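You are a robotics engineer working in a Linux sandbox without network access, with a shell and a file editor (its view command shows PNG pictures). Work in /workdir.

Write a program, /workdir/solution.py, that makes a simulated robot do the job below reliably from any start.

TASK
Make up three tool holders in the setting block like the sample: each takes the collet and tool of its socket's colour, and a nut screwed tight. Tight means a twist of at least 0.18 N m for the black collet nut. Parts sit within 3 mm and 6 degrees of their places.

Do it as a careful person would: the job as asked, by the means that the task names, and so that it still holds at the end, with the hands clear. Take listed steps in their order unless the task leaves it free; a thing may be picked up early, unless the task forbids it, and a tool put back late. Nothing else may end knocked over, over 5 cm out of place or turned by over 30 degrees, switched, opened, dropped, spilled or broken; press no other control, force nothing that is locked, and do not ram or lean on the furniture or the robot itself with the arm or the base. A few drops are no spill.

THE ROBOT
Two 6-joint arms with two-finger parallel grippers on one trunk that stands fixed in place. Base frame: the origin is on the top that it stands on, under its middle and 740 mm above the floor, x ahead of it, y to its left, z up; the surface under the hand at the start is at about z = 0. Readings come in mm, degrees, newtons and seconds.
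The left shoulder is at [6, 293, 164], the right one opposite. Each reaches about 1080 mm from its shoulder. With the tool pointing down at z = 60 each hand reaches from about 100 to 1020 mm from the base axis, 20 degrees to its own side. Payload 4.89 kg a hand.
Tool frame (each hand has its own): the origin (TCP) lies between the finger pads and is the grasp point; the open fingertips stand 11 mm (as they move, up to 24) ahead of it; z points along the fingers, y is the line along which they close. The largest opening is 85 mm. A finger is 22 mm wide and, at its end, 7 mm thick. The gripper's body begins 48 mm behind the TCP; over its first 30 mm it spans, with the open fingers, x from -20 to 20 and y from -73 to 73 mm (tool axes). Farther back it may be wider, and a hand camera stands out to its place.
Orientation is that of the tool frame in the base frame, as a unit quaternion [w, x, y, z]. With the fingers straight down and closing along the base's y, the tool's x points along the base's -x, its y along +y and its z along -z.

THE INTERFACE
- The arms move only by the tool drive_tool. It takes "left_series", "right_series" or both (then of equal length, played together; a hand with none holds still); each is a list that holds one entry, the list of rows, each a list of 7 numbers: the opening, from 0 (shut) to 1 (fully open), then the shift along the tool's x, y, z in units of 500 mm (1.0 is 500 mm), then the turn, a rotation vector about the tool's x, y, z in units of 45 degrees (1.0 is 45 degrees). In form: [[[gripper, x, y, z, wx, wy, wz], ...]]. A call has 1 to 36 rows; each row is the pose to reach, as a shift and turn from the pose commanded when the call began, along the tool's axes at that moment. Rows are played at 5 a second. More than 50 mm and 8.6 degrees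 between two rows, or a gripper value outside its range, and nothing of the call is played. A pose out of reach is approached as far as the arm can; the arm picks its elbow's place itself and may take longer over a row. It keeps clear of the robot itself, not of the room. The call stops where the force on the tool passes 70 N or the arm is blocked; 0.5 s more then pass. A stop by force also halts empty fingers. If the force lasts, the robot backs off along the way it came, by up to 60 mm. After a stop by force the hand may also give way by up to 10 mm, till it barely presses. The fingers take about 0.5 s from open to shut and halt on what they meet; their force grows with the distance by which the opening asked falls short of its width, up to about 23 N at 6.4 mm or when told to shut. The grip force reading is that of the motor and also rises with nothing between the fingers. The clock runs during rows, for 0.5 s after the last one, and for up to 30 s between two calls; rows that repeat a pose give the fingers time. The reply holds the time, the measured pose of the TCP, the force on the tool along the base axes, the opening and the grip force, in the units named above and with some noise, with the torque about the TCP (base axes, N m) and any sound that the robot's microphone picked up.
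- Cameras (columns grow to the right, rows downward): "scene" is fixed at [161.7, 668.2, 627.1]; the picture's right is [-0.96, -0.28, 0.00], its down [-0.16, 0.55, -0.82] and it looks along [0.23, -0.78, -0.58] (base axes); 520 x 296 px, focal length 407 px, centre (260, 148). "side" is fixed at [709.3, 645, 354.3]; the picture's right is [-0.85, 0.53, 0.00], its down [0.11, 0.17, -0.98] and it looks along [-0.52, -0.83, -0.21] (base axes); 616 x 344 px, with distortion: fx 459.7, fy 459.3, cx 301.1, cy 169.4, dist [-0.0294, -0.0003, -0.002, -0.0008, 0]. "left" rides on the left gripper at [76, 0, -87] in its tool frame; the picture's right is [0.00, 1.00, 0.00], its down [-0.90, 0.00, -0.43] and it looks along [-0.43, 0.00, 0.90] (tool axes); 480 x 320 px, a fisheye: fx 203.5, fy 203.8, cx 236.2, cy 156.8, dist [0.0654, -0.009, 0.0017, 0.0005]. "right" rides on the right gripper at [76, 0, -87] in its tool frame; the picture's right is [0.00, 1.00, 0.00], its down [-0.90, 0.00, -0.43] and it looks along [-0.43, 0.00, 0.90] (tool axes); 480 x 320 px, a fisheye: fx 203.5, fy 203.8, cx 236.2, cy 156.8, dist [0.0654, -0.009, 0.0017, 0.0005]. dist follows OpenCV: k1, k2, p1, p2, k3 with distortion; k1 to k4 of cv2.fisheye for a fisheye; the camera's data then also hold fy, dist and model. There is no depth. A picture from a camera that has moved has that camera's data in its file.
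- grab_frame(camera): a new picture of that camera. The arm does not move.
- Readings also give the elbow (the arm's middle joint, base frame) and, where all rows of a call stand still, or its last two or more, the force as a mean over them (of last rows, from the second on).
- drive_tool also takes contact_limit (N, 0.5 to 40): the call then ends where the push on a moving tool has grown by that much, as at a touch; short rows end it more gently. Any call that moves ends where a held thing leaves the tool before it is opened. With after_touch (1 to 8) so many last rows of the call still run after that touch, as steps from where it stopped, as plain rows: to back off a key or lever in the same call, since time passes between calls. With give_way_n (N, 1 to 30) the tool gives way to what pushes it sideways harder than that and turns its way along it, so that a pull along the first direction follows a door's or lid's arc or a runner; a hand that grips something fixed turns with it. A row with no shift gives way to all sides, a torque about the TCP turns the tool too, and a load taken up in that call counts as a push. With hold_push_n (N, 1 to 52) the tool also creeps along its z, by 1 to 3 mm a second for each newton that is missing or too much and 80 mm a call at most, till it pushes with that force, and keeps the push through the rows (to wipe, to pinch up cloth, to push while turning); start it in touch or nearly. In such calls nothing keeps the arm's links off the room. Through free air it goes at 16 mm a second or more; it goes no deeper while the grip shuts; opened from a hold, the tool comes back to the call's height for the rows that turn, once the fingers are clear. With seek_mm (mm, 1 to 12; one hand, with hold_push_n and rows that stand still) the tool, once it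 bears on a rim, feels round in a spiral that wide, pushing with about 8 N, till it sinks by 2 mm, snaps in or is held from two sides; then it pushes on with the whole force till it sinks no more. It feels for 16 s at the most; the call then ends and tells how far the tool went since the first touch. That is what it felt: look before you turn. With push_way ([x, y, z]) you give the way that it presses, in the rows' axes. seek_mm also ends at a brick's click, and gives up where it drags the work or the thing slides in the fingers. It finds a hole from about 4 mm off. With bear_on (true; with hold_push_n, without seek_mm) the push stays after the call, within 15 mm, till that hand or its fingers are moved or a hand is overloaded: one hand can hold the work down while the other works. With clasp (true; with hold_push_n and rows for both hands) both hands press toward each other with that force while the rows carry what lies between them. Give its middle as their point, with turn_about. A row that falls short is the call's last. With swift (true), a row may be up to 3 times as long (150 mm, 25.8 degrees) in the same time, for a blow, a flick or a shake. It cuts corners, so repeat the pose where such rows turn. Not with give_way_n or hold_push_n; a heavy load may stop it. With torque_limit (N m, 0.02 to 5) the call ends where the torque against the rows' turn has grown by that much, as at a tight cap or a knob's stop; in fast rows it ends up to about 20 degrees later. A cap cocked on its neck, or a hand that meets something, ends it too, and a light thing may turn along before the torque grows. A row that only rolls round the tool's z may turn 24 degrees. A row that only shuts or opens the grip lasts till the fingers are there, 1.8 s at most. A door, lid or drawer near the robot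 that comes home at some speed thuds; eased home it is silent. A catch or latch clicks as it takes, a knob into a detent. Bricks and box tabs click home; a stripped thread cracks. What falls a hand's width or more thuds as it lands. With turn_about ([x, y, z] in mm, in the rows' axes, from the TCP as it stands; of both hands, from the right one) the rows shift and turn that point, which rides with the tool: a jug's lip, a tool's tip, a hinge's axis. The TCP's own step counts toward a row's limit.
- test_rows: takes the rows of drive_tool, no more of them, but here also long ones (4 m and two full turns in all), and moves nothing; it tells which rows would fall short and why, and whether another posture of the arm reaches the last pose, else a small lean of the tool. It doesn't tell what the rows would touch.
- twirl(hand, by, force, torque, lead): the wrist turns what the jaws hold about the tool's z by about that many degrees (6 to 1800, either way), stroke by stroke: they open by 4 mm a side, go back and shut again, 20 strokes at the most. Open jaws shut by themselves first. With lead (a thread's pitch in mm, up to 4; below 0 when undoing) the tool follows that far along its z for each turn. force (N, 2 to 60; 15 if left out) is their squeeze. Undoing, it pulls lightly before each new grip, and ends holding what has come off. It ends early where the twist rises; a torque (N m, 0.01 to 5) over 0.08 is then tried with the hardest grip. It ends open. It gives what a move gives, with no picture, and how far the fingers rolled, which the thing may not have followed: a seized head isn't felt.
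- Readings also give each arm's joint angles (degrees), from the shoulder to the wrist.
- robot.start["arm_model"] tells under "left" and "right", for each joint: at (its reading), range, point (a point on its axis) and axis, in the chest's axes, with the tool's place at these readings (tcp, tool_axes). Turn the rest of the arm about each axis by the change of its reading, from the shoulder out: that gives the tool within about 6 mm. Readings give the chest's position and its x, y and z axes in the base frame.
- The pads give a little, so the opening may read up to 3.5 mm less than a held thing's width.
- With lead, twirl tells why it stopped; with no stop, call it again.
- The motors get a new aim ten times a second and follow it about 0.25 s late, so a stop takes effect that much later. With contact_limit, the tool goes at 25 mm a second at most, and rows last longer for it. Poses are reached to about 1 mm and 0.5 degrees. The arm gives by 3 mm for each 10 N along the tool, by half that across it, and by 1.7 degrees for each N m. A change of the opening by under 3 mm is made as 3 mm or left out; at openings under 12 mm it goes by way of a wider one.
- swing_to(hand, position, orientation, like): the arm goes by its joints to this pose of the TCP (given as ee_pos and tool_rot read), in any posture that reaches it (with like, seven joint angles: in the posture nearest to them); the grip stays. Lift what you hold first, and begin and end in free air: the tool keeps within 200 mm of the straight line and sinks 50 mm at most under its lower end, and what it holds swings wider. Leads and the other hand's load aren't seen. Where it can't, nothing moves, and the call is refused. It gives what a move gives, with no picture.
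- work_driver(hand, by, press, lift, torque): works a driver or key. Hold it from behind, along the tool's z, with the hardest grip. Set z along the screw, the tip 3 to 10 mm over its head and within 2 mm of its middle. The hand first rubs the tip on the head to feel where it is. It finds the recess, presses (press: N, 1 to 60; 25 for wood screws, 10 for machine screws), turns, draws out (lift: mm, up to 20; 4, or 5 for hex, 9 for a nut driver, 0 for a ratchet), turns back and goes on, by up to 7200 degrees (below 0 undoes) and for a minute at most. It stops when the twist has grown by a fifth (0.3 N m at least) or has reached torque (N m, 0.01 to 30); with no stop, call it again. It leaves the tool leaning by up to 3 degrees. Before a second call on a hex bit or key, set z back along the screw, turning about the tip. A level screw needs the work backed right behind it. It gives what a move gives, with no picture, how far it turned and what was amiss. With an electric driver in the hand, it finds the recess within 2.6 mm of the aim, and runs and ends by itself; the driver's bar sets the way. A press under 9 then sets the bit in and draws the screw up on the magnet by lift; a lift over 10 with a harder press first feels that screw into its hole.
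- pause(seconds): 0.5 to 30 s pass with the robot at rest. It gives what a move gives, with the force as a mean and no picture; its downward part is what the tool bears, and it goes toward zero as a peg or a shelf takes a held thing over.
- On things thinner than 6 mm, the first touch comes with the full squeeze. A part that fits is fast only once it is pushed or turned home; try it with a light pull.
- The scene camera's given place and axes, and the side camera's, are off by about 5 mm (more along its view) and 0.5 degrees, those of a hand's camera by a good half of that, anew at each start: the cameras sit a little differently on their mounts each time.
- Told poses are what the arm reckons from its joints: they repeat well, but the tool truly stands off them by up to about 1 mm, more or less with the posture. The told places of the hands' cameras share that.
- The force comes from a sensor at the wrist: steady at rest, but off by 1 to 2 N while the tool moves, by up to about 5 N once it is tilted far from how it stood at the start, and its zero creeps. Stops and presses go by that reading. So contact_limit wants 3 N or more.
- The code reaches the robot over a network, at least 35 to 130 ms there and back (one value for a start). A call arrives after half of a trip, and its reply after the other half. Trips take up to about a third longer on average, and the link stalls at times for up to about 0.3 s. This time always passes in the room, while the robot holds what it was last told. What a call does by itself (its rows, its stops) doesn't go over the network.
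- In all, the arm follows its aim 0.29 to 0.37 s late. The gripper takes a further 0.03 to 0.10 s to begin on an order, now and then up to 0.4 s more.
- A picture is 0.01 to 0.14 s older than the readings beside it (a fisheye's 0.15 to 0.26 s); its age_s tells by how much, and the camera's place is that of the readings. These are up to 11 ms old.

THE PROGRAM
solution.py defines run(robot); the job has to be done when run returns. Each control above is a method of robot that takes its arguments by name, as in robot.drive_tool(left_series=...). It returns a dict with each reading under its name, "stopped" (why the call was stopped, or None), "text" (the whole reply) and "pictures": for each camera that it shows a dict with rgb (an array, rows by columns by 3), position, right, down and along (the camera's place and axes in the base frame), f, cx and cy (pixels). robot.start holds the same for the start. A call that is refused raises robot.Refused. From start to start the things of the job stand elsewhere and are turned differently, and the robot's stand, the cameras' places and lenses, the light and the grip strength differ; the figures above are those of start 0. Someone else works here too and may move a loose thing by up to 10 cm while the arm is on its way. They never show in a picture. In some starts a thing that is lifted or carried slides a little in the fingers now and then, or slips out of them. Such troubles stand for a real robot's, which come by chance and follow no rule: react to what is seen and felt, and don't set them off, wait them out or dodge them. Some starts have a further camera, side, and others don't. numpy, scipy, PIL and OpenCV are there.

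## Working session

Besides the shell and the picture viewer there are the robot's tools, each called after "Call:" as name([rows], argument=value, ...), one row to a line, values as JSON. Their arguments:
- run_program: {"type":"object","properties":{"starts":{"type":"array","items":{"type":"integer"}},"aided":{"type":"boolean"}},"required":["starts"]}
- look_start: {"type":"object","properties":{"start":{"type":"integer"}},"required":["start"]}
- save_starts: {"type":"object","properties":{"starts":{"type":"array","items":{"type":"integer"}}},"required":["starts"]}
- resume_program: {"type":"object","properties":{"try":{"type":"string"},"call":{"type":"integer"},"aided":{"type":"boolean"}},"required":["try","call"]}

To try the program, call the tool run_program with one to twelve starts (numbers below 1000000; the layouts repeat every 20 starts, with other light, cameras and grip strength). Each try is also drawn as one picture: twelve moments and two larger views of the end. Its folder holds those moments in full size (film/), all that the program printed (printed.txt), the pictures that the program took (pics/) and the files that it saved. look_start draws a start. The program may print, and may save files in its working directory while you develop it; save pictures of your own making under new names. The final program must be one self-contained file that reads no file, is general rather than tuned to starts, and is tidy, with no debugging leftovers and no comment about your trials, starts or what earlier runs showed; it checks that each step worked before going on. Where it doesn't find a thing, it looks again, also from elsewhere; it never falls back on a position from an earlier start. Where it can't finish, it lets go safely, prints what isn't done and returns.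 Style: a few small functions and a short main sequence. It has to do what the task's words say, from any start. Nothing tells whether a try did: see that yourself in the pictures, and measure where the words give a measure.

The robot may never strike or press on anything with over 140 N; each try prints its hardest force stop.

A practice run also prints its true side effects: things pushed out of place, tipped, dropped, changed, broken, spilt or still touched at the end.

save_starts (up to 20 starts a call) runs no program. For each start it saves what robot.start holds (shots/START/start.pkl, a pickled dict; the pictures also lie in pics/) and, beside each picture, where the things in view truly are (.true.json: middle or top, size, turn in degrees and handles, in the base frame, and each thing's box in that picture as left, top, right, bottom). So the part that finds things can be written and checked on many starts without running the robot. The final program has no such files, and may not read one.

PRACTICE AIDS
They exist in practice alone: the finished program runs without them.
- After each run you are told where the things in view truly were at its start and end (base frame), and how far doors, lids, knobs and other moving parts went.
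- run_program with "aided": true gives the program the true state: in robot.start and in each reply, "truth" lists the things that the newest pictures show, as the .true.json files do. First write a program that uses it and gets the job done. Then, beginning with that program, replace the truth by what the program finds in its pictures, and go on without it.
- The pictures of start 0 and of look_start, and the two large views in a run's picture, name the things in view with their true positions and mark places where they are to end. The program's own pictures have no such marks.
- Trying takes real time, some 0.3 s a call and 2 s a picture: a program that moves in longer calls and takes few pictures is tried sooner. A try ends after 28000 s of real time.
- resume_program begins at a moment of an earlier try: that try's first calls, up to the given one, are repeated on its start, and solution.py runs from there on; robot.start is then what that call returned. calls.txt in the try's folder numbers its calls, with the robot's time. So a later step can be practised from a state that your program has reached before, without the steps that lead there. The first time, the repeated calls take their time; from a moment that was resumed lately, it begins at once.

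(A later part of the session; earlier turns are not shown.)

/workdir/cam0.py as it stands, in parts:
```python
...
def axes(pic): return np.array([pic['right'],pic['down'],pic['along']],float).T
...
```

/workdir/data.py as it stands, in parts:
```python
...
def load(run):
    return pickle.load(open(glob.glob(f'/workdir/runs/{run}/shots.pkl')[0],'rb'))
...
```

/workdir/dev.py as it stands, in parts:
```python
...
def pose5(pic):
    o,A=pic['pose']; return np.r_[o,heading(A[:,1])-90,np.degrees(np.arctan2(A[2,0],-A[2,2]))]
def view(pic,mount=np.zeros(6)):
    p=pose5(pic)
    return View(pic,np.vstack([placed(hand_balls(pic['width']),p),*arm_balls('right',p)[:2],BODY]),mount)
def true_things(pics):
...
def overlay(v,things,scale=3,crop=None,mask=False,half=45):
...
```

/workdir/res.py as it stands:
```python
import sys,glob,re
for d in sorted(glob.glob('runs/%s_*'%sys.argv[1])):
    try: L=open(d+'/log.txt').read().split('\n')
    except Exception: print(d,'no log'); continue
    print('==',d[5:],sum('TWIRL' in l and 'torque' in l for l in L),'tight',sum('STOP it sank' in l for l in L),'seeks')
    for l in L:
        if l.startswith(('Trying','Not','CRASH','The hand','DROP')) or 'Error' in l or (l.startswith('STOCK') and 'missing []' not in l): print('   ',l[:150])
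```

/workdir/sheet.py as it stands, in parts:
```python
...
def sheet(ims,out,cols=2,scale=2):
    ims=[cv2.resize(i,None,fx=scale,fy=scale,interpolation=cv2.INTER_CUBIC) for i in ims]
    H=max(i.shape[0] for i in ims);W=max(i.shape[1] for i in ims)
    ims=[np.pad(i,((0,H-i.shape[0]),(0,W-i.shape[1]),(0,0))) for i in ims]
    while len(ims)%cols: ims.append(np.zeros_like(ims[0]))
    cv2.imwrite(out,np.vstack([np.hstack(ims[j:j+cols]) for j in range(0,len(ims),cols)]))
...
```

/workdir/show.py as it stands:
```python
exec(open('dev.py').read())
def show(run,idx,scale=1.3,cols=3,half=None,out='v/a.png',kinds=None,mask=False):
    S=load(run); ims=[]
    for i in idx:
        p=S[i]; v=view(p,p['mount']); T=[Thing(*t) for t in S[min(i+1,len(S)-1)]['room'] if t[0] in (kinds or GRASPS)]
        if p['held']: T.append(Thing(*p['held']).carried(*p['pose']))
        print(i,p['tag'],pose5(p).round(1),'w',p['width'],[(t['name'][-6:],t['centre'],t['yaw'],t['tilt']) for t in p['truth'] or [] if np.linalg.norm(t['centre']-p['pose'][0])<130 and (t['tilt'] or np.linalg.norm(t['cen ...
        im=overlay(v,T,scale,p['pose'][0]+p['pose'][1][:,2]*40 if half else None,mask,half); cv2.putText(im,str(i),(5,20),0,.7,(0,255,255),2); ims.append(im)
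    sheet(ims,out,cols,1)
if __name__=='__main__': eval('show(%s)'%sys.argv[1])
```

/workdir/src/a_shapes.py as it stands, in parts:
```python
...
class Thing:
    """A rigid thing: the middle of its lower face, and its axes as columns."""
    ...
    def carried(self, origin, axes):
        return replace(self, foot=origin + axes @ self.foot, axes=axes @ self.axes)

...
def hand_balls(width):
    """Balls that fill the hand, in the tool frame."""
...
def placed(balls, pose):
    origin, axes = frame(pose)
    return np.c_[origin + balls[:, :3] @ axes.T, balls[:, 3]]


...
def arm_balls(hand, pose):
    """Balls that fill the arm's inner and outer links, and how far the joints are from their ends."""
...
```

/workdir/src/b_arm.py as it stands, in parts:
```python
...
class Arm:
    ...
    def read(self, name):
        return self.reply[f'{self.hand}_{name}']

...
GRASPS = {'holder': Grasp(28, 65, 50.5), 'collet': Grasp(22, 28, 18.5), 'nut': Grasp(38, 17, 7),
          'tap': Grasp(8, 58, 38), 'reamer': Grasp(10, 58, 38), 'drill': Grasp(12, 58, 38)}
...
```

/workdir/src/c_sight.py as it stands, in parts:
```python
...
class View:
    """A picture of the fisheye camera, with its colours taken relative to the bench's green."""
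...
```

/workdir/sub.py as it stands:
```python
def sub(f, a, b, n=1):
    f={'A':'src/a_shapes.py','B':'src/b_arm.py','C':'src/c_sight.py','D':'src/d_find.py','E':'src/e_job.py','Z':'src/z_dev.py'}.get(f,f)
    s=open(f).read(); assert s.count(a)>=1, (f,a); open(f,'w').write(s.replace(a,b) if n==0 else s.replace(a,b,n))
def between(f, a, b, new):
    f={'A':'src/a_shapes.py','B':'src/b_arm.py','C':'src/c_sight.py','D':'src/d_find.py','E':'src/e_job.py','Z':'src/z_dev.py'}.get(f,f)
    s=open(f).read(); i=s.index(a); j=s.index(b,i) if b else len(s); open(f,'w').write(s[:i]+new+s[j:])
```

Call:
run_program(starts=[220,228,233,236,221,223,224,225,229,230,234,237], aided=true)

```text
start 220: the program ran to its end; ended at 272 s after 269 calls; force stops 0; side effects: none; picture: runs/019_start220/film.png
truly, at the start (base frame, mm): tool holder middle [158.0, -120.0, 37.0], turned -144.0 degrees; red collet middle [199.0, -239.0, 17.0], turned -118.0 degrees; red-banded drill middle [254.0, -472.0, 48.0], turned -107.0 degrees; tool holder middle [212.0, 118.0, 37.0], turned 57.0 degrees; blue collet middle [408.0, -137.0, 17.0], turned 36.0 degrees; blue-banded reamer middle [240.0, -520.0, 45.0], turned -107.0 degrees; tool holder middle [424.0, 32.0, 21.0], turned 42.0 degrees; yellow collet middle [257.0, -336.0, 17.0], turned 100.0 degrees; yellow-banded tap middle [269.0, -424.0, 42.0], turned -107.0 degrees; black collet nut middle [412.0, -465.0, 12.0], turned -139.0 degrees; black collet nut middle [473.0, -315.0, 12.0], turned 98.0 degrees; black collet nut middle [429.0, -8.0, 12.0], turned -95.0 degrees; lid middle [660.0, 320.0, 153.0], turned -90.0 degrees; tool stand middle [230.0, -464.0, 11.0], turned -107.0 degrees; finished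 sample chuck middle [570.0, -180.0, 82.0], turned -90.0 degrees; holder rack middle [372.0, 133.0, 20.0], turned -106.0 degrees
truly, at the end (base frame, mm): tool holder middle [300.0, -252.0, 45.0], turned -89.0 degrees; red collet middle [199.0, -239.0, 17.0], turned -118.0 degrees; red-banded drill middle [254.0, -472.0, 48.0], turned -107.0 degrees; tool holder middle [300.0, -180.0, 45.0], turned 92.0 degrees; blue collet middle [408.0, -137.0, 17.0], turned 36.0 degrees; blue-banded reamer middle [240.0, -520.0, 45.0], turned -107.0 degrees; tool holder middle [424.0, 32.0, 21.0], turned 42.0 degrees; yellow collet middle [257.0, -336.0, 17.0], turned 100.0 degrees; yellow-banded tap middle [269.0, -424.0, 42.0], turned -107.0 degrees; black collet nut middle [412.0, -465.0, 12.0], turned -139.0 degrees; black collet nut middle [473.0, -315.0, 12.0], turned 98.0 degrees; black collet nut middle [429.0, -8.0, 12.0], turned -95.0 degrees; holder rack middle [372.0, 133.0, 20.0], turned -106.0 degrees; finished sample chuck middle [570.0, -180.0, 82.0], turned -90.0 degrees; lid middle [660.0, 320.0, 153.0], turned -90.0 degrees; penetrating oil can middle [660.0, 320.0, 81.0], turned -90.0 degrees
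9 retries Not done, as the holder could not be fitted. Still to fit or tighten: yellow collet, yellow tap, nut, blue col  real 796

start 228: the program ran to its end; ended at 771 s after 351 calls; force stops 0; side effects: none; picture: runs/019_start228/film.png
truly, at the start (base frame, mm): tool holder middle [163.0, 54.0, 37.0], turned -162.0 degrees; red collet middle [426.0, -323.0, 17.0], turned 175.0 degrees; red-banded drill middle [433.0, -446.0, 48.0], turned -74.0 degrees; tool holder middle [548.0, -52.0, 37.0], turned -118.0 degrees; blue collet middle [227.0, -186.0, 17.0], turned -129.0 degrees; blue-banded reamer middle [447.0, -494.0, 45.0], turned -74.0 degrees; tool holder middle [376.0, -261.0, 21.0], turned -121.0 degrees; yellow collet middle [423.0, -149.0, 17.0], turned -101.0 degrees; yellow-banded tap middle [419.0, -398.0, 42.0], turned -74.0 degrees; black collet nut middle [485.0, 15.0, 12.0], turned -75.0 degrees; black collet nut middle [293.0, -436.0, 12.0], turned 172.0 degrees; black collet nut middle [240.0, -579.0, 12.0], turned -98.0 degrees; lid middle [660.0, 320.0, 153.0], turned -90.0 degrees; finished sample chuck middle [570.0, -180.0, 82.0], turned -90.0 degrees; penetrating oil can middle [660.0, 320.0, 81.0], turned -90.0 degrees; tool stand middle [409.0, -453.0, 11.0], turned -74.0 degrees
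truly, at the end (base frame, mm): tool holder middle [300.0, -180.0, 45.0], turned 92.0 degrees; red collet middle [300.0, -109.0, 76.0], turned -146.0 degrees; red-banded drill middle [301.0, -109.0, 104.0], turned -16.0 degrees; tool holder middle [300.0, -252.0, 45.0], turned -89.0 degrees; blue collet middle [300.0, -180.0, 76.0], turned -130.0 degrees; blue-banded reamer middle [300.0, -180.0, 101.0], turned -28.0 degrees; tool holder middle [300.0, -108.0, 45.0], turned 90.0 degrees; yellow collet middle [300.0, -253.0, 76.0], turned -121.0 degrees; yellow-banded tap middle [301.0, -253.0, 98.0], turned -44.0 degrees; black collet nut middle [300.0, -180.0, 85.0], turned -109.0 degrees; black collet nut middle [300.0, -252.0, 85.0], turned -171.0 degrees; black collet nut middle [300.0, -108.0, 85.0], turned -27.0 degrees; holder rack middle [330.0, 90.0, 20.0], turned -90.0 degrees; finished sample chuck middle [570.0, -180.0, 82.0], turned -90.0 degrees; tool stand middle [409.0, -453.0, 11.0], turned -74.0 degrees
0 retries All three tool holders are made up and tight.  real 1434

start 233: the program ran to its end; ended at 822 s after 410 calls; force stops 0; side effects: none; picture: runs/019_start233/film.png
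truly, at the start (base frame, mm): tool holder middle [240.0, 62.0, 37.0], turned 115.0 degrees; red collet middle [443.0, -351.0, 17.0], turned 169.0 degrees; red-banded drill middle [313.0, -435.0, 48.0], turned -105.0 degrees; tool holder middle [452.0, 0.0, 37.0], turned 119.0 degrees; blue collet middle [319.0, -11.0, 25.0], turned -173.0 degrees; blue-banded reamer middle [300.0, -483.0, 45.0], turned -105.0 degrees; tool holder middle [188.0, -130.0, 37.0], turned 8.0 degrees; yellow collet middle [432.0, -124.0, 17.0], turned 27.0 degrees; yellow-banded tap middle [326.0, -386.0, 42.0], turned -105.0 degrees; black collet nut middle [162.0, 120.0, 12.0], turned -147.0 degrees; black collet nut middle [355.0, -287.0, 12.0], turned 34.0 degrees; black collet nut middle [223.0, -40.0, 12.0], turned -30.0 degrees; finished sample chuck middle [570.0, -130.0, 82.0], turned -90.0 degrees; lid middle [660.0, 370.0, 153.0], turned -90.0 degrees; penetrating oil can middle [660.0, 370.0, 81.0], turned -90.0 degrees; holder rack middle [330.0, 140.0, 20.0], turned -90.0 degrees
truly, at the end (base frame, mm): tool holder middle [300.0, -59.0, 45.0], turned 88.0 degrees; red collet middle [300.0, -58.0, 76.0], turned -148.0 degrees; red-banded drill middle [300.0, -58.0, 104.0], turned -32.0 degrees; tool holder middle [300.0, -130.0, 45.0], turned 91.0 degrees; blue collet middle [300.0, -130.0, 76.0], turned 166.0 degrees; blue-banded reamer middle [300.0, -130.0, 101.0], turned -29.0 degrees; tool holder middle [300.0, -202.0, 45.0], turned 91.0 degrees; yellow collet middle [300.0, -202.0, 76.0], turned 31.0 degrees; yellow-banded tap middle [299.0, -202.0, 98.0], turned -60.0 degrees; black collet nut middle [300.0, -59.0, 85.0], turned 160.0 degrees; black collet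 nut middle [300.0, -202.0, 85.0], turned 23.0 degrees; black collet nut middle [300.0, -130.0, 85.0], turned -64.0 degrees; holder rack middle [330.0, 140.0, 20.0], turned -90.0 degrees; finished sample chuck middle [570.0, -130.0, 82.0], turned -90.0 degrees; tool stand middle [289.0, -428.0, 11.0], turned -105.0 degrees
2 retries All three tool holders are made up and tight.  real 1536

start 236: the program ran to its end; ended at 635 s after 327 calls; force stops 0; side effects: none; picture: runs/019_start236/film.png
truly, at the start (base frame, mm): tool holder middle [345.0, 226.0, 37.0], turned -89.0 degrees; red collet middle [241.0, -434.0, 17.0], turned -174.0 degrees; red-banded drill middle [268.0, -305.0, 48.0], turned -57.0 degrees; tool holder middle [149.0, -22.0, 37.0], turned -88.0 degrees; blue collet middle [21.0, -313.0, 17.0], turned -65.0 degrees; blue-banded reamer middle [295.0, -347.0, 45.0], turned -57.0 degrees; tool holder middle [396.0, 71.0, 37.0], turned -170.0 degrees; yellow collet middle [407.0, -76.0, 10.0], turned -130.0 degrees; yellow-banded tap middle [241.0, -263.0, 42.0], turned -57.0 degrees; black collet nut middle [48.0, 279.0, 12.0], turned 148.0 degrees; black collet nut middle [297.0, -162.0, 12.0], turned 87.0 degrees; black collet nut middle [289.0, -52.0, 12.0], turned -97.0 degrees; lid middle [560.0, 420.0, 153.0], turned -90.0 degrees; penetrating oil can middle [560.0, 420.0, 81.0], turned -90.0 degrees; finished sample chuck middle [470.0, -80.0, 82.0], turned -90.0 degrees; holder rack middle [230.0, 190.0, 20.0], turned -90.0 degrees
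truly, at the end (base frame, mm): tool holder middle [200.0, -8.0, 45.0], turned -88.0 degrees; red collet middle [241.0, -434.0, 17.0], turned -174.0 degrees; red-banded drill middle [268.0, -305.0, 48.0], turned -57.0 degrees; tool holder middle [200.0, -152.0, 45.0], turned -90.0 degrees; blue collet middle [21.0, -313.0, 17.0], turned -65.0 degrees; blue-banded reamer middle [295.0, -347.0, 45.0], turned -57.0 degrees; tool holder middle [200.0, -80.0, 45.0], turned -88.0 degrees; yellow collet middle [200.0, -152.0, 77.0], turned 139.0 degrees; yellow-banded tap middle [241.0, -263.0, 42.0], turned -57.0 degrees; black collet nut middle [48.0, 279.0, 12.0], turned 148.0 degrees; black collet nut middle [297.0, -162.0, 12.0], turned 87.0 degrees; black collet nut middle [289.0, -52.0, 12.0], turned -97.0 degrees; tool stand middle [247.0, -318.0, 11.0], turned -57.0 degrees
4 retries Not done, as the collet could not be fitted. Still to fit or tighten: yellow tap, nut, blue collet, blue reame  real 1419

start 221: the program ran to its end; ended at 836 s after 357 calls; force stops 0; side effects: none; picture: runs/019_start221/film.png
truly, at the start (base frame, mm): tool holder middle [342.0, 381.0, 37.0], turned 148.0 degrees; red collet middle [56.0, -284.0, 17.0], turned 79.0 degrees; red-banded drill middle [272.0, -228.0, 48.0], turned -106.0 degrees; tool holder middle [268.0, 194.0, 37.0], turned -83.0 degrees; blue collet middle [129.0, -84.0, 17.0], turned 179.0 degrees; blue-banded reamer middle [259.0, -276.0, 45.0], turned -106.0 degrees; tool holder middle [346.0, 80.0, 37.0], turned 46.0 degrees; yellow collet middle [440.0, -126.0, 17.0], turned 142.0 degrees; yellow-banded tap middle [286.0, -180.0, 42.0], turned -106.0 degrees; black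 collet nut middle [337.0, 279.0, 12.0], turned -82.0 degrees; black collet nut middle [151.0, 296.0, 12.0], turned 132.0 degrees; black collet nut middle [312.0, -16.0, 12.0], turned 21.0 degrees; lid middle [560.0, 570.0, 153.0], turned -90.0 degrees; penetrating oil can middle [560.0, 570.0, 81.0], turned -90.0 degrees; finished sample chuck middle [470.0, 70.0, 82.0], turned -90.0 degrees; holder rack middle [230.0, 340.0, 20.0], turned -90.0 degrees
truly, at the end (base frame, mm): tool holder middle [200.0, 142.0, 45.0], turned 89.0 degrees; red collet middle [199.0, 142.0, 76.0], turned 89.0 degrees; red-banded drill middle [199.0, 142.0, 104.0], turned -76.0 degrees; tool holder middle [200.0, 70.0, 45.0], turned -90.0 degrees; blue collet middle [200.0, 69.0, 76.0], turned -166.0 degrees; blue-banded reamer middle [199.0, 69.0, 101.0], turned -45.0 degrees; tool holder middle [200.0, -2.0, 45.0], turned 88.0 degrees; yellow collet middle [200.0, -3.0, 76.0], turned 163.0 degrees; yellow-banded tap middle [201.0, -3.0, 98.0], turned -79.0 degrees; black collet nut middle [200.0, 142.0, 85.0], turned -109.0 degrees; black collet nut middle [200.0, 70.0, 85.0], turned 95.0 degrees; black collet nut middle [200.0, -2.0, 85.0], turned 6.0 degrees; holder rack middle [230.0, 340.0, 20.0], turned -90.0 degrees; finished sample chuck middle [470.0, 70.0, 82.0], turned -90.0 degrees; tool stand middle [248.0, -222.0, 11.0], turned -106.0 degrees
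2 retries All three tool holders are made up and tight.  real 1490

start 223: the program ran to its end; ended at 862 s after 399 calls; force stops 0; side effects: none; picture: runs/019_start223/film.png
truly, at the start (base frame, mm): tool holder middle [442.0, 190.0, 37.0], turned 129.0 degrees; red collet middle [254.0, -222.0, 17.0], turned -53.0 degrees; red-banded drill middle [303.0, -425.0, 48.0], turned -76.0 degrees; tool holder middle [526.0, 9.0, 37.0], turned 145.0 degrees; blue collet middle [398.0, -229.0, 17.0], turned 178.0 degrees; blue-banded reamer middle [315.0, -474.0, 45.0], turned -76.0 degrees; tool holder middle [410.0, -146.0, 37.0], turned -122.0 degrees; yellow collet middle [392.0, -306.0, 17.0], turned -48.0 degrees; yellow-banded tap middle [290.0, -377.0, 42.0], turned -76.0 degrees; black collet nut middle [446.0, -31.0, 12.0], turned 167.0 degrees; black collet nut middle [486.0, -229.0, 12.0], turned 180.0 degrees; black collet nut middle [502.0, 84.0, 12.0], turned -76.0 degrees; finished sample chuck middle [570.0, -130.0, 82.0], turned -90.0 degrees; lid middle [660.0, 370.0, 153.0], turned -90.0 degrees; penetrating oil can middle [660.0, 370.0, 81.0], turned -90.0 degrees; holder rack middle [330.0, 140.0, 20.0], turned -90.0 degrees
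truly, at the end (base frame, mm): tool holder middle [300.0, -58.0, 45.0], turned -89.0 degrees; red collet middle [300.0, -58.0, 76.0], turned -29.0 degrees; red-banded drill middle [301.0, -58.0, 104.0], turned 2.0 degrees; tool holder middle [300.0, -130.0, 45.0], turned 91.0 degrees; blue collet middle [300.0, -129.0, 76.0], turned -176.0 degrees; blue-banded reamer middle [300.0, -129.0, 101.0], turned -2.0 degrees; tool holder middle [300.0, -202.0, 45.0], turned -88.0 degrees; yellow collet middle [300.0, -201.0, 76.0], turned -28.0 degrees; yellow-banded tap middle [300.0, -201.0, 98.0], turned -42.0 degrees; black collet nut middle [300.0, -130.0, 85.0], turned 143.0 degrees; black collet nut middle [300.0, -202.0, 85.0], turned 174.0 degrees; black collet nut middle [300.0, -58.0, 85.0], turned -96.0 degrees; holder rack middle [330.0, 140.0, 20.0], turned -90.0 degrees; finished sample chuck middle [570.0, -130.0, 82.0], turned -90.0 degrees; tool stand middle [278.0, -431.0, 11.0], turned -76.0 degrees
2 retries All three tool holders are made up and tight.  real 1553

start 224: the program ran to its end; ended at 744 s after 328 calls; force stops 0; side effects: none; picture: runs/019_start224/film.png
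truly, at the start (base frame, mm): tool holder middle [326.0, 207.0, 37.0], turned -60.0 degrees; red collet middle [361.0, -426.0, 17.0], turned -28.0 degrees; red-banded drill middle [303.0, -416.0, 48.0], turned -89.0 degrees; tool holder middle [76.0, -118.0, 37.0], turned 146.0 degrees; blue collet middle [181.0, -198.0, 17.0], turned 150.0 degrees; blue-banded reamer middle [304.0, -466.0, 45.0], turned -89.0 degrees; tool holder middle [354.0, 55.0, 37.0], turned -169.0 degrees; yellow collet middle [225.0, -529.0, 17.0], turned 22.0 degrees; yellow-banded tap middle [303.0, -366.0, 42.0], turned -89.0 degrees; black collet nut middle [398.0, -170.0, 12.0], turned 34.0 degrees; black collet nut middle [381.0, -287.0, 12.0], turned -161.0 degrees; black collet nut middle [310.0, -210.0, 12.0], turned 109.0 degrees; finished sample chuck middle [520.0, -180.0, 82.0], turned -90.0 degrees; lid middle [610.0, 320.0, 153.0], turned -90.0 degrees; penetrating oil can middle [610.0, 320.0, 81.0], turned -90.0 degrees; tool stand middle [278.0, -416.0, 11.0], turned -89.0 degrees
truly, at the end (base frame, mm): tool holder middle [250.0, -108.0, 45.0], turned -89.0 degrees; red collet middle [251.0, -108.0, 76.0], turned 31.0 degrees; red-banded drill middle [251.0, -108.0, 104.0], turned -12.0 degrees; tool holder middle [250.0, -252.0, 45.0], turned 88.0 degrees; blue collet middle [250.0, -180.0, 76.0], turned 147.0 degrees; blue-banded reamer middle [250.0, -180.0, 101.0], turned -17.0 degrees; tool holder middle [250.0, -180.0, 45.0], turned -92.0 degrees; yellow collet middle [250.0, -252.0, 76.0], turned 95.0 degrees; yellow-banded tap middle [251.0, -252.0, 98.0], turned -62.0 degrees; black collet nut middle [250.0, -180.0, 85.0], turned 23.0 degrees; black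 collet nut middle [250.0, -108.0, 85.0], turned -154.0 degrees; black collet nut middle [250.0, -252.0, 85.0], turned 80.0 degrees; holder rack middle [280.0, 90.0, 20.0], turned -90.0 degrees; finished sample chuck middle [520.0, -180.0, 82.0], turned -90.0 degrees; tool stand middle [279.0, -416.0, 11.0], turned -89.0 degrees
0 retries All three tool holders are made up and tight.  real 1400

start 225: the program ran to its end; ended at 801 s after 333 calls; force stops 0; side effects: none; picture: runs/019_start225/film.png
truly, at the start (base frame, mm): tool holder middle [496.0, 16.0, 37.0], turned -14.0 degrees; red collet middle [384.0, -80.0, 17.0], turned -35.0 degrees; red-banded drill middle [401.0, -422.0, 48.0], turned -101.0 degrees; tool holder middle [219.0, 214.0, 37.0], turned 155.0 degrees; blue collet middle [343.0, -206.0, 17.0], turned -147.0 degrees; blue-banded reamer middle [391.0, -471.0, 45.0], turned -101.0 degrees; tool holder middle [241.0, -142.0, 37.0], turned 19.0 degrees; yellow collet middle [549.0, -347.0, 17.0], turned -163.0 degrees; yellow-banded tap middle [410.0, -373.0, 42.0], turned -101.0 degrees; black collet nut middle [553.0, 103.0, 12.0], turned -6.0 degrees; black collet nut middle [132.0, -265.0, 12.0], turned 69.0 degrees; black collet nut middle [451.0, -107.0, 12.0], turned -159.0 degrees; lid middle [660.0, 370.0, 153.0], turned -90.0 degrees; penetrating oil can middle [660.0, 370.0, 81.0], turned -90.0 degrees; finished sample chuck middle [570.0, -130.0, 82.0], turned -90.0 degrees; tool stand middle [376.0, -418.0, 11.0], turned -101.0 degrees
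truly, at the end (base frame, mm): tool holder middle [300.0, -130.0, 45.0], turned -89.0 degrees; red collet middle [300.0, -58.0, 76.0], turned -15.0 degrees; red-banded drill middle [300.0, -57.0, 104.0], turned -42.0 degrees; tool holder middle [300.0, -58.0, 45.0], turned 91.0 degrees; blue collet middle [300.0, -130.0, 76.0], turned -132.0 degrees; blue-banded reamer middle [300.0, -130.0, 101.0], turned -38.0 degrees; tool holder middle [300.0, -202.0, 45.0], turned 92.0 degrees; yellow collet middle [300.0, -201.0, 76.0], turned -118.0 degrees; yellow-banded tap middle [300.0, -201.0, 98.0], turned -58.0 degrees; black collet nut middle [300.0, -58.0, 85.0], turned -25.0 degrees; black collet nut middle [300.0, -130.0, 85.0], turned 66.0 degrees; black collet nut middle [300.0, -202.0, 85.0], turned -179.0 degrees; holder rack middle [330.0, 140.0, 20.0], turned -90.0 degrees; finished sample chuck middle [570.0, -130.0, 82.0], turned -90.0 degrees; tool stand middle [376.0, -418.0, 11.0], turned -101.0 degrees
0 retries All three tool holders are made up and tight.  real 1476

start 229: the program ran to its end; ended at 531 s after 309 calls; force stops 0; side effects: none; picture: runs/019_start229/film.png
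truly, at the start (base frame, mm): tool holder middle [448.0, -23.0, 37.0], turned -50.0 degrees; red collet middle [440.0, -139.0, 17.0], turned 87.0 degrees; red-banded drill middle [377.0, -288.0, 48.0], turned -99.0 degrees; tool holder middle [376.0, 48.0, 37.0], turned 122.0 degrees; blue collet middle [446.0, -92.0, 17.0], turned 81.0 degrees; blue-banded reamer middle [369.0, -337.0, 45.0], turned -99.0 degrees; tool holder middle [202.0, 6.0, 37.0], turned -51.0 degrees; yellow collet middle [107.0, -290.0, 17.0], turned -141.0 degrees; yellow-banded tap middle [385.0, -239.0, 42.0], turned -99.0 degrees; black collet nut middle [558.0, 106.0, 12.0], turned -131.0 degrees; black collet nut middle [156.0, 84.0, 12.0], turned -24.0 degrees; black collet nut middle [374.0, -132.0, 12.0], turned 137.0 degrees; lid middle [660.0, 470.0, 153.0], turned -90.0 degrees; finished sample chuck middle [570.0, -30.0, 82.0], turned -90.0 degrees; penetrating oil can middle [660.0, 470.0, 81.0], turned -90.0 degrees; holder rack middle [330.0, 240.0, 20.0], turned -90.0 degrees
truly, at the end (base frame, mm): tool holder middle [300.0, 41.0, 45.0], turned -88.0 degrees; red collet middle [299.0, 42.0, 77.0], turned 121.0 degrees; red-banded drill middle [377.0, -288.0, 48.0], turned -99.0 degrees; tool holder middle [300.0, -30.0, 45.0], turned 89.0 degrees; blue collet middle [300.0, -30.0, 77.0], turned 97.0 degrees; blue-banded reamer middle [369.0, -337.0, 45.0], turned -99.0 degrees; tool holder middle [300.0, -103.0, 45.0], turned -88.0 degrees; yellow collet middle [299.0, -102.0, 76.0], turned -154.0 degrees; yellow-banded tap middle [299.0, -102.0, 98.0], turned -67.0 degrees; black collet nut middle [558.0, 106.0, 12.0], turned -131.0 degrees; black collet nut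 middle [156.0, 84.0, 12.0], turned -24.0 degrees; black collet nut middle [300.0, -103.0, 85.0], turned 135.0 degrees; tool stand middle [352.0, -284.0, 11.0], turned -99.0 degrees; finished sample chuck middle [570.0, -30.0, 82.0], turned -90.0 degrees; holder rack middle [330.0, 240.0, 20.0], turned -90.0 degrees
10 retries Not done, as the reamer could not be fitted. Still to fit or tighten: blue reamer, nut, red drill, nut  real 1134

start 230: the program ran to its end; ended at 794 s after 352 calls; force stops 0; side effects: none; picture: runs/019_start230/film.png
truly, at the start (base frame, mm): tool holder middle [163.0, -66.0, 37.0], turned 13.0 degrees; red collet middle [383.0, -335.0, 17.0], turned 14.0 degrees; red-banded drill middle [297.0, -431.0, 48.0], turned -105.0 degrees; tool holder middle [528.0, 171.0, 37.0], turned -132.0 degrees; blue collet middle [452.0, -279.0, 17.0], turned -109.0 degrees; blue-banded reamer middle [284.0, -480.0, 45.0], turned -105.0 degrees; tool holder middle [169.0, 299.0, 37.0], turned -41.0 degrees; yellow collet middle [440.0, -89.0, 17.0], turned -77.0 degrees; yellow-banded tap middle [310.0, -383.0, 42.0], turned -105.0 degrees; black collet nut middle [232.0, -62.0, 12.0], turned -70.0 degrees; black collet nut middle [186.0, -213.0, 12.0], turned -45.0 degrees; black collet nut middle [531.0, -23.0, 12.0], turned -36.0 degrees; lid middle [660.0, 370.0, 153.0], turned -90.0 degrees; finished sample chuck middle [570.0, -130.0, 82.0], turned -90.0 degrees; penetrating oil can middle [660.0, 370.0, 81.0], turned -90.0 degrees
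truly, at the end (base frame, mm): tool holder middle [300.0, -203.0, 45.0], turned 92.0 degrees; red collet middle [299.0, -59.0, 76.0], turned 60.0 degrees; red-banded drill middle [299.0, -59.0, 104.0], turned -32.0 degrees; tool holder middle [300.0, -130.0, 45.0], turned -88.0 degrees; blue collet middle [300.0, -130.0, 76.0], turned -82.0 degrees; blue-banded reamer middle [300.0, -130.0, 101.0], turned -27.0 degrees; tool holder middle [300.0, -58.0, 45.0], turned -89.0 degrees; yellow collet middle [300.0, -202.0, 76.0], turned -89.0 degrees; yellow-banded tap middle [300.0, -202.0, 98.0], turned -59.0 degrees; black collet nut middle [300.0, -130.0, 85.0], turned -107.0 degrees; black collet nut middle [300.0, -203.0, 85.0], turned -81.0 degrees; black collet nut middle [300.0, -58.0, 85.0], turned -49.0 degrees; holder rack middle [330.0, 140.0, 20.0], turned -90.0 degrees; finished sample chuck middle [570.0, -130.0, 82.0], turned -90.0 degrees; tool stand middle [273.0, -425.0, 11.0], turned -105.0 degrees
1 retries All three tool holders are made up and tight.  real 1434

start 234: the program ran to its end; ended at 902 s after 479 calls; force stops 0; side effects: none; picture: runs/019_start234/film.png
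truly, at the start (base frame, mm): tool holder middle [512.0, 76.0, 37.0], turned -9.0 degrees; red collet middle [405.0, -213.0, 17.0], turned -119.0 degrees; red-banded drill middle [334.0, -362.0, 48.0], turned -85.0 degrees; tool holder middle [405.0, 197.0, 37.0], turned -165.0 degrees; blue collet middle [167.0, -162.0, 17.0], turned 149.0 degrees; blue-banded reamer middle [338.0, -411.0, 45.0], turned -85.0 degrees; tool holder middle [177.0, 255.0, 37.0], turned 149.0 degrees; yellow collet middle [383.0, -140.0, 17.0], turned -48.0 degrees; yellow-banded tap middle [329.0, -312.0, 42.0], turned -85.0 degrees; black collet nut middle [160.0, -85.0, 12.0], turned -37.0 degrees; black collet nut middle [339.0, -197.0, 12.0], turned 119.0 degrees; black collet nut middle [346.0, -2.0, 12.0], turned -176.0 degrees; lid middle [610.0, 370.0, 153.0], turned -90.0 degrees; penetrating oil can middle [610.0, 370.0, 81.0], turned -90.0 degrees; finished sample chuck middle [520.0, -130.0, 82.0], turned -90.0 degrees
truly, at the end (base frame, mm): tool holder middle [250.0, -202.0, 45.0], turned 92.0 degrees; red collet middle [250.0, -59.0, 76.0], turned -90.0 degrees; red-banded drill middle [249.0, -59.0, 104.0], turned -27.0 degrees; tool holder middle [250.0, -130.0, 45.0], turned -88.0 degrees; blue collet middle [250.0, -131.0, 76.0], turned 151.0 degrees; blue-banded reamer middle [250.0, -131.0, 101.0], turned -24.0 degrees; tool holder middle [250.0, -58.0, 45.0], turned 91.0 degrees; yellow collet middle [250.0, -203.0, 76.0], turned 76.0 degrees; yellow-banded tap middle [250.0, -203.0, 98.0], turned -49.0 degrees; black collet nut middle [250.0, -130.0, 85.0], turned -73.0 degrees; black collet nut middle [250.0, -202.0, 85.0], turned 101.0 degrees; black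 collet nut middle [250.0, -58.0, 85.0], turned 159.0 degrees; holder rack middle [280.0, 140.0, 20.0], turned -90.0 degrees; finished sample chuck middle [520.0, -130.0, 82.0], turned -90.0 degrees; tool stand middle [309.0, -364.0, 11.0], turned -85.0 degrees
3 retries All three tool holders are made up and tight.  real 1605

start 237: the program ran to its end; ended at 717 s after 332 calls; force stops 0; side effects: none; picture: runs/019_start237/film.png
truly, at the start (base frame, mm): tool holder middle [214.0, 207.0, 37.0], turned -103.0 degrees; red collet middle [546.0, -319.0, 17.0], turned -34.0 degrees; red-banded drill middle [367.0, -375.0, 48.0], turned -88.0 degrees; tool holder middle [203.0, -49.0, 37.0], turned -63.0 degrees; blue collet middle [162.0, -311.0, 17.0], turned -21.0 degrees; blue-banded reamer middle [370.0, -425.0, 45.0], turned -88.0 degrees; tool holder middle [414.0, 180.0, 37.0], turned 56.0 degrees; yellow collet middle [443.0, -191.0, 17.0], turned 122.0 degrees; yellow-banded tap middle [365.0, -325.0, 42.0], turned -88.0 degrees; black collet nut middle [377.0, 10.0, 12.0], turned 4.0 degrees; black collet nut middle [319.0, -253.0, 12.0], turned 165.0 degrees; black collet nut middle [436.0, -78.0, 12.0], turned 47.0 degrees; finished sample chuck middle [570.0, -80.0, 82.0], turned -90.0 degrees; lid middle [660.0, 420.0, 153.0], turned -90.0 degrees; penetrating oil can middle [660.0, 420.0, 81.0], turned -90.0 degrees; holder rack middle [330.0, 190.0, 20.0], turned -90.0 degrees
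truly, at the end (base frame, mm): tool holder middle [300.0, -8.0, 45.0], turned -90.0 degrees; red collet middle [300.0, -9.0, 76.0], turned 9.0 degrees; red-banded drill middle [300.0, -9.0, 104.0], turned -27.0 degrees; tool holder middle [300.0, -152.0, 45.0], turned -89.0 degrees; blue collet middle [300.0, -80.0, 76.0], turned 9.0 degrees; blue-banded reamer middle [299.0, -80.0, 101.0], turned -23.0 degrees; tool holder middle [300.0, -80.0, 45.0], turned 92.0 degrees; yellow collet middle [300.0, -152.0, 76.0], turned 130.0 degrees; yellow-banded tap middle [300.0, -152.0, 98.0], turned -57.0 degrees; black collet nut middle [300.0, -80.0, 85.0], turned -18.0 degrees; black collet nut middle [300.0, -152.0, 85.0], turned 158.0 degrees; black collet nut middle [300.0, -8.0, 85.0], turned 39.0 degrees; holder rack middle [330.0, 190.0, 20.0], turned -90.0 degrees; finished sample chuck middle [570.0, -80.0, 82.0], turned -90.0 degrees; tool stand middle [342.0, -376.0, 11.0], turned -88.0 degrees
0 retries All three tool holders are made up and tight.  real 1358
```

```bash
cd /workdir; python res.py 019 | uniq -c | cut -c5-170
```

```text
  1 == 019_start220 0 tight 1 seeks
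  9     Trying again: there is no clear grasp of the holder
  1     Not done, as the holder could not be fitted. Still to fit or tighten: yellow collet, yellow tap, nut, blue collet, blue reamer, nut, holder, red colle
  1 == 019_start221 3 tight 1 seeks
  2     Trying again: the arm fell short
  1 == 019_start223 3 tight 4 seeks
  1     Trying again: the reamer is not where it was
  1     STOCK #37 1 views, real 0 gone [] missing [('reamer', 'blue')]
  1     Trying again: the held thing left the tool
  1 == 019_start224 3 tight 3 seeks
  1 == 019_start225 3 tight 2 seeks
  1 == 019_start228 3 tight 3 seeks
  1 == 019_start229 1 tight 2 seeks
  1     STOCK #10 11 views, real 302 gone [] missing [('reamer', 'blue')]
  1     Trying again: the collet is not where it was
  1     STOCK #27 1 views, real 0 gone [] missing [('collet', 'yellow')]
  9     Trying again: there is no clear grasp of the reamer
  1     Not done, as the reamer could not be fitted. Still to fit or tighten: blue reamer, nut, red drill, nut
  1 == 019_start230 3 tight 2 seeks
  1     Trying again: the fingers met something on the way to the nut
  1 == 019_start233 3 tight 1 seeks
  1     Trying again: the arm fell short
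  1     Trying again: the nut is not where it was
  1 == 019_start234 3 tight 1 seeks
  1     Trying again: the held thing left the tool
  2     Trying again: there is no clear way
  1 == 019_start236 0 tight 2 seeks
  1     STOCK #9 10 views, real 208 gone [] missing [('reamer', 'blue')]
  1     STOCK #15 16 views, real 6 gone [] missing [('reamer', 'blue')]
  3     Trying again: there is no clear grasp of the collet
  1     Trying again: the collet is not where it was
 15     STOCK #35 0 views, real 0 gone [] missing [('collet', 'blue')]
  1     Not done, as the collet could not be fitted. Still to fit or tighten: yellow tap, nut, blue collet, blue reamer, nut, red collet, red drill, nut
  1 == 019_start237 3 tight 1 seeks
```

```bash
cd /workdir; echo 220; grep -v -e '     new' runs/019_start220/log.txt | cut -c1-330 | sed -n '1p;14,26p'; echo 229; cut -c1-420 runs/019_start229/log.txt | head -17; grep -A12 -n "not where" runs/019_start229/log.txt | cut -c1-150| head -8; grep -B3 -A3 "no clear grasp" runs/019_start229/log.txt | head -8 | cut -c1-200; echo 236; cut -c1-420 runs/019_start236/log.txt | head -17;  grep -A100 "PICK collet" runs/019_start236/log.txt | cut -c1-190 | uniq | head -40
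```

```text
220
FIX 9 [1.3 -1.8 -1.2 -0.5 -0.2 0.1] [-45.7 -822.2 814.6 467.1] ['socket/red [298.5 -107.3 0.0] lean 0 hd -90', 'socket/blue [298.5 -179.3 0.0] lean 0 hd -90', 'socket/yellow [298.5 -251.3 0.0] lean 0 hd -90', 'tab [298.5 -62.3 0.0] lean 0 hd -90', 'tab [298.5 -296.3 0.0] lean 0 hd -90', 'stand [228.8 -464.0 -0.4] lean 0 hd 73', 
      in True [1.4 -2.4 -0.9 -0.9 0.3]
   refit #17 holder [390.2 45.5 7.5] lean 69 hd -22 m 0.41 shift 4.46  [err [-2.0 0.5 -0.5] true tilt 67 yaw 42.0] real 1
Trying again: there is no clear grasp of the holder
   refit #19 holder [390.1 45.3 7.3] lean 70 hd -22 m 0.39 shift 0.7  [err [-2.1 0.2 -0.9] true tilt 67 yaw 42.0] real 0
Trying again: there is no clear grasp of the holder
   refit #21 holder [390.4 45.4 7.2] lean 69 hd -22 m 0.4 shift 0.96  [err [-1.9 0.3 -0.5] true tilt 67 yaw 42.0] real 0
Trying again: there is no clear grasp of the holder
   refit #23 holder [390.1 45.3 7.7] lean 69 hd -22 m 0.39 shift 0.65  [err [-2.1 0.3 -0.3] true tilt 67 yaw 42.0] real 0
Trying again: there is no clear grasp of the holder
   refit #25 holder [390.2 45.5 7.2] lean 69 hd -22 m 0.39 shift 0.63  [err [-2.0 0.3 -0.8] true tilt 67 yaw 42.0] real 0
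Trying again: there is no clear grasp of the holder
   refit #27 holder [390.5 45.0 7.1] lean 69 hd -22 m 0.41 shift 0.53  [err [-1.8 0.0 -0.7] true tilt 67 yaw 42.0] real 0
Trying again: there is no clear grasp of the holder
229
FIX 11 [-0.1 -2.9 10.3 0.1 -0.0 -0.1] [-47.5 -682.8 833.5 636.9] ['socket/yellow [298.9 -102.3 0.0] lean 0 hd 90', 'socket/blue [298.7 -30.3 0.0] lean 0 hd 90', 'socket/red [298.5 41.7 0.0] lean 0 hd 90', 'tab [299.1 -147.3 0.0] lean 0 hd 90', 'tab [298.4 86.7 0.0] lean 0 hd 90', 'stand [351.5 -283.9 -0.6] lean 0 hd 81', 'rack [328.5 239.1 -0.4] lean 0 hd 90', 'sample [566.1 -30.2 -0.7] lean 0 hd -179']
STOCK #10 11 views, real 302 gone [] missing [('reamer', 'blue')]
     new holder [200.3 5.4 -0.4] lean 0 hd 129 0.77
     new holder [374.8 47.6 -0.5] lean 0 hd 124 0.75
     new nut [373.1 -132.5 -0.7] lean 0 hd 0 0.75
     new nut [154.5 83.5 -1.3] lean 0 hd 0 0.88
     new holder [446.8 -23.5 -0.7] lean 0 hd 119 0.69
     new drill/red [376.1 -288.5 2.4] lean 0 hd 0 0.55
     new tap/yellow [384.4 -238.9 1.9] lean 0 hd 0 0.97
     new nut [556.9 105.4 -0.5] lean 0 hd 0 0.6
     new collet/red [439.2 -139.2 -0.6] lean 0 hd 0 0.44
     new collet/yellow [106.0 -290.3 -0.7] lean 0 hd 0 0.58
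     new collet/blue [444.9 -92.3 0.1] lean 0 hd 0 0.46
STOCK #16 17 views, real 7 gone [] missing []
     new reamer/blue [748.0 -667.2 27.6] lean 90 hd 42 0.15
PICK holder [200.3 5.4 -0.4] lean 0 hd 129 [200.3 5.4 73.9 15.0 0.0] open 46 t 138.1 real 9
   refit #17 holder [200.5 5.5 0.0] lean 0 hd 127 m 0.81 shift 0.46  [err [-1.5 -0.5 -0.2] true tilt 0 yaw -51.0] real 0
36:Trying again: the collet is not where it was
37-STOCK #27 1 views, real 0 gone [] missing [('collet', 'yellow')]
38-STOCK #33 7 views, real 2 gone [] missing []
39-     new collet/yellow [105.6 -290.2 0.1] lean 0 hd 0 0.63
40-PICK collet/yellow [105.6 -290.2 0.1] lean 0 hd 0 [103.0 -280.8 45.0 105.0 30.0] open 40 t 273.4 real 6
41-   refit #34 collet/yellow [106.1 -290.1 0.0] lean 0 hd 0 m 0.71 shift 0.53  [err [-0.9 -0.1 -0.5] true tilt 0 yaw -141.0] real 0
42-   refit #35 collet/yellow [106.1 -290.0 0.0] lean 0 hd 0 m 0.69 shift 0.14  [err [-0.9 -0.0 -0.5] true tilt 0 yaw -141.0] real 0
43-   insert collet [298.9 -92.2 111.6 90.0 29.9] call 193
      in True [-0.5 0.0 0.0 -360.0 0.0]
   TWIRL None 600.0 5 [299.8, -102.3, 106.2]
   TWIRL the twist at the wrist rose to the torque asked for 545.0 5 [300.0, -102.2, 104.8]
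Trying again: there is no clear grasp of the reamer
Trying again: there is no clear grasp of the reamer
Trying again: there is no clear grasp of the reamer
Trying again: there is no clear grasp of the reamer
Trying again: there is no clear grasp of the reamer
236
FIX 10 [2.7 1.8 4.5 -0.2 0.0 -0.1] [-144.9 -730.2 726.5 570.0] ['socket/yellow [200.6 -150.9 0.0] lean 0 hd 90', 'socket/blue [200.6 -78.9 0.0] lean 0 hd 90', 'socket/red [200.5 -6.9 0.0] lean 0 hd 90', 'tab [200.7 -195.9 0.0] lean 0 hd 90', 'tab [200.5 38.1 0.0] lean 0 hd 90', 'stand [247.8 -317.3 -1.4] lean 0 hd 123', 'rack [230.5 191.0 -0.3] lean 0 hd 90', 'sample [471.4 -78.9 2.3] lean 0 hd -2', 'can [559.4 418.8
STOCK #9 10 views, real 208 gone [] missing [('reamer', 'blue')]
     new holder [150.1 -21.4 0.4] lean 0 hd 95 0.78
     new holder [397.1 71.9 -0.6] lean 0 hd -170 0.77
     new nut [290.0 -50.9 -1.3] lean 0 hd 0 0.85
     new nut [297.6 -161.7 -1.4] lean 0 hd 0 0.75
     new holder [344.9 227.7 0.4] lean 0 hd 90 0.79
     new tap/yellow [241.7 -261.7 1.6] lean 0 hd 0 1.44
     new drill/red [268.4 -303.8 2.5] lean 0 hd 0 0.67
     new nut [48.3 280.8 -1.1] lean 0 hd 0 1.1
     new collet/yellow [423.2 -77.8 8.1] lean 83 hd 167 0.37
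     new collet/red [242.3 -433.4 -0.2] lean 0 hd 0 0.43
     new collet/blue [24.0 -310.6 1.1] lean 0 hd 0 0.37
STOCK #15 16 views, real 6 gone [] missing [('reamer', 'blue')]
STOCK #19 20 views, real 3 gone [] missing []
     new reamer/blue [296.7 -348.6 0.1] lean 0 hd 0 0.34
PICK holder [150.1 -21.4 0.4] lean 0 hd 95 [150.1 -21.4 74.7 30.0 0.0] open 46 t 143.0 real 7
PICK collet/yellow [423.8 -77.6 8.1] lean 83 hd 168 [388.2 -69.8 30.8 347.5 -38.0] open 40 t 264.5 real 4
   refit #32 collet/yellow [423.7 -78.3 8.1] lean 83 hd 166 m 0.42 shift 0.69  [err [0.8 1.6 0.1] true tilt 83 yaw -130.0] real 0
   refit #33 collet/yellow [423.8 -78.1 8.1] lean 83 hd 167 m 0.44 shift 0.24  [err [0.9 1.7 0.1] true tilt 83 yaw -130.0] real 0
   insert collet [208.7 -164.8 104.7 300.0 44.9] call 182
   STOP the force on the tool changed by as much at [209.0 -164.9 106.8 -59.9 44.9] aim [208.8 -164.3 104.7 -60.0 44.9] F [0.5 0.4 1.0] w 21.2 t 284.8 call 185
   STOP it sank and bears again, or is held from at [210.7 -166.7 105.1 -60.2 45.9] aim [209.0 -164.9 106.8 -59.9 44.9] F [-1.6 0.1 -0.1] w 21.2 t 293.7 call 186
      in True [2.0 -1.9 0.4 -360.2 0.9]
Trying again: there is no clear grasp of the collet
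PICK collet/blue [24.0 -310.6 1.1] lean 0 hd 0 [11.2 -297.8 40.1 315.0 -45.0] open 40 t 558.8 real 21
Trying again: the collet is not where it was
STOCK #35 0 views, real 0 gone [] missing [('collet', 'blue')]
Not done, as the collet could not be fitted. Still to fit or tighten: yellow tap, nut, blue collet, blue reamer, nut, red collet, red drill, nut
```

```bash
cd /workdir; python - <<'EOF'
from sub import *
sub('dev.py',"    return View(pic,np.vstack([placed(hand_balls(pic['width']),p),*arm_balls('right',p)[:2],BODY]),mount)",
"    h=placed(hand_balls(pic['width']),p); h[h[:,3]>10,3]+=5\n    return View(pic,np.vstack([h,np.vstack([*arm_balls('right',p)[:2],BODY])+[0,0,0,12]]),mount)")
open('show.py','w').write('''exec(open('dev.py').read())
def show(items,scale=1.2,cols=3,half=None,out='v/a.png',kinds=None,mask=True,at=None,ahead=0):
    ims=[]
    for run,idx in items:
      S=load(run)
      for i in idx:
        p=S[i]; v=view(p,p['mount']); T=[Thing(*t) for t in S[min(i+ahead,len(S)-1)]['room'] if t[0] in (kinds or GRASPS)]
        T=[t for t in T if (t.middle-v.position)@v.axes[:,2]>0.3*np.linalg.norm(t.middle-v.position)]
        if p['held']: T.append(Thing(*p['held']).carried(*p['pose']))
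        print(run,i,p['tag'],pose5(p).round(1).tolist(),'w',p['width'],[(t['name'][-6:],t['centre'],t['yaw'],t['tilt']) for t in p['truth'] or [] if np.linalg.norm(t['centre']-p['pose'][0])<160 and t['tilt']])
        im=overlay(v,T,scale,(np.array(at,float) if at else p['pose'][0]+p['pose'][1][:,2]*80) if half else None,mask,half); cv2.putText(im,run[-3:]+'#'+str(i),(5,20),0,.6,(0,255,255),2); ims.append(im)
    sheet(ims,out,cols,1)
if __name__=='__main__': eval('show(%s)'%sys.argv[1])
''')
EOF
grep -B3 "not where" runs/019_start223/log.txt runs/019_start229/log.txt | cut -c1-190; python show.py "[('019_start229',[26]),('019_start236',[35]),('019_start223',[36])],scale=1.1"
```

```text
runs/019_start223/log.txt-   TWIRL None 600.0 5 [300.0, -202.1, 106.1]
runs/019_start223/log.txt-   TWIRL the twist at the wrist rose to the torque asked for 526.0 5 [300.9, -202.2, 104.1]
runs/019_start223/log.txt-PICK reamer/blue [754.8 -665.1 20.1] lean 0 hd 0 [753.5 -663.9 84.5 315.0 -15.0] open 28 t 476.6 real 5
runs/019_start223/log.txt:Trying again: the reamer is not where it was
--
runs/019_start229/log.txt-   STOP it sank and bears again, or is held from at [299.8 41.0 82.8 -102.9 -0.3] aim [299.5 41.7 88.7 -98.7 0.1] F [0.8 0.4 -0.7] w 27.2 t 229.5 call 138
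runs/019_start229/log.txt-      in True [1.2 -0.9 -1.2 -364.4 -0.2]
runs/019_start229/log.txt-PICK collet/yellow [106.0 -290.3 -0.7] lean 0 hd 0 [108.5 -280.9 44.1 255.0 -30.0] open 40 t 236.7 real 4
runs/019_start229/log.txt:Trying again: the collet is not where it was
019_start229 26 approach [124.0, -224.5, 143.9, -105.1, -29.9] w 38.8 []
019_start236 35 approach [-45.7, -241.0, 121.1, -45.1, -44.8] w 40.5 []
019_start223 36 approach [733.2, -641.8, 196.0, -44.6, -15.2] w 27.6 []
```

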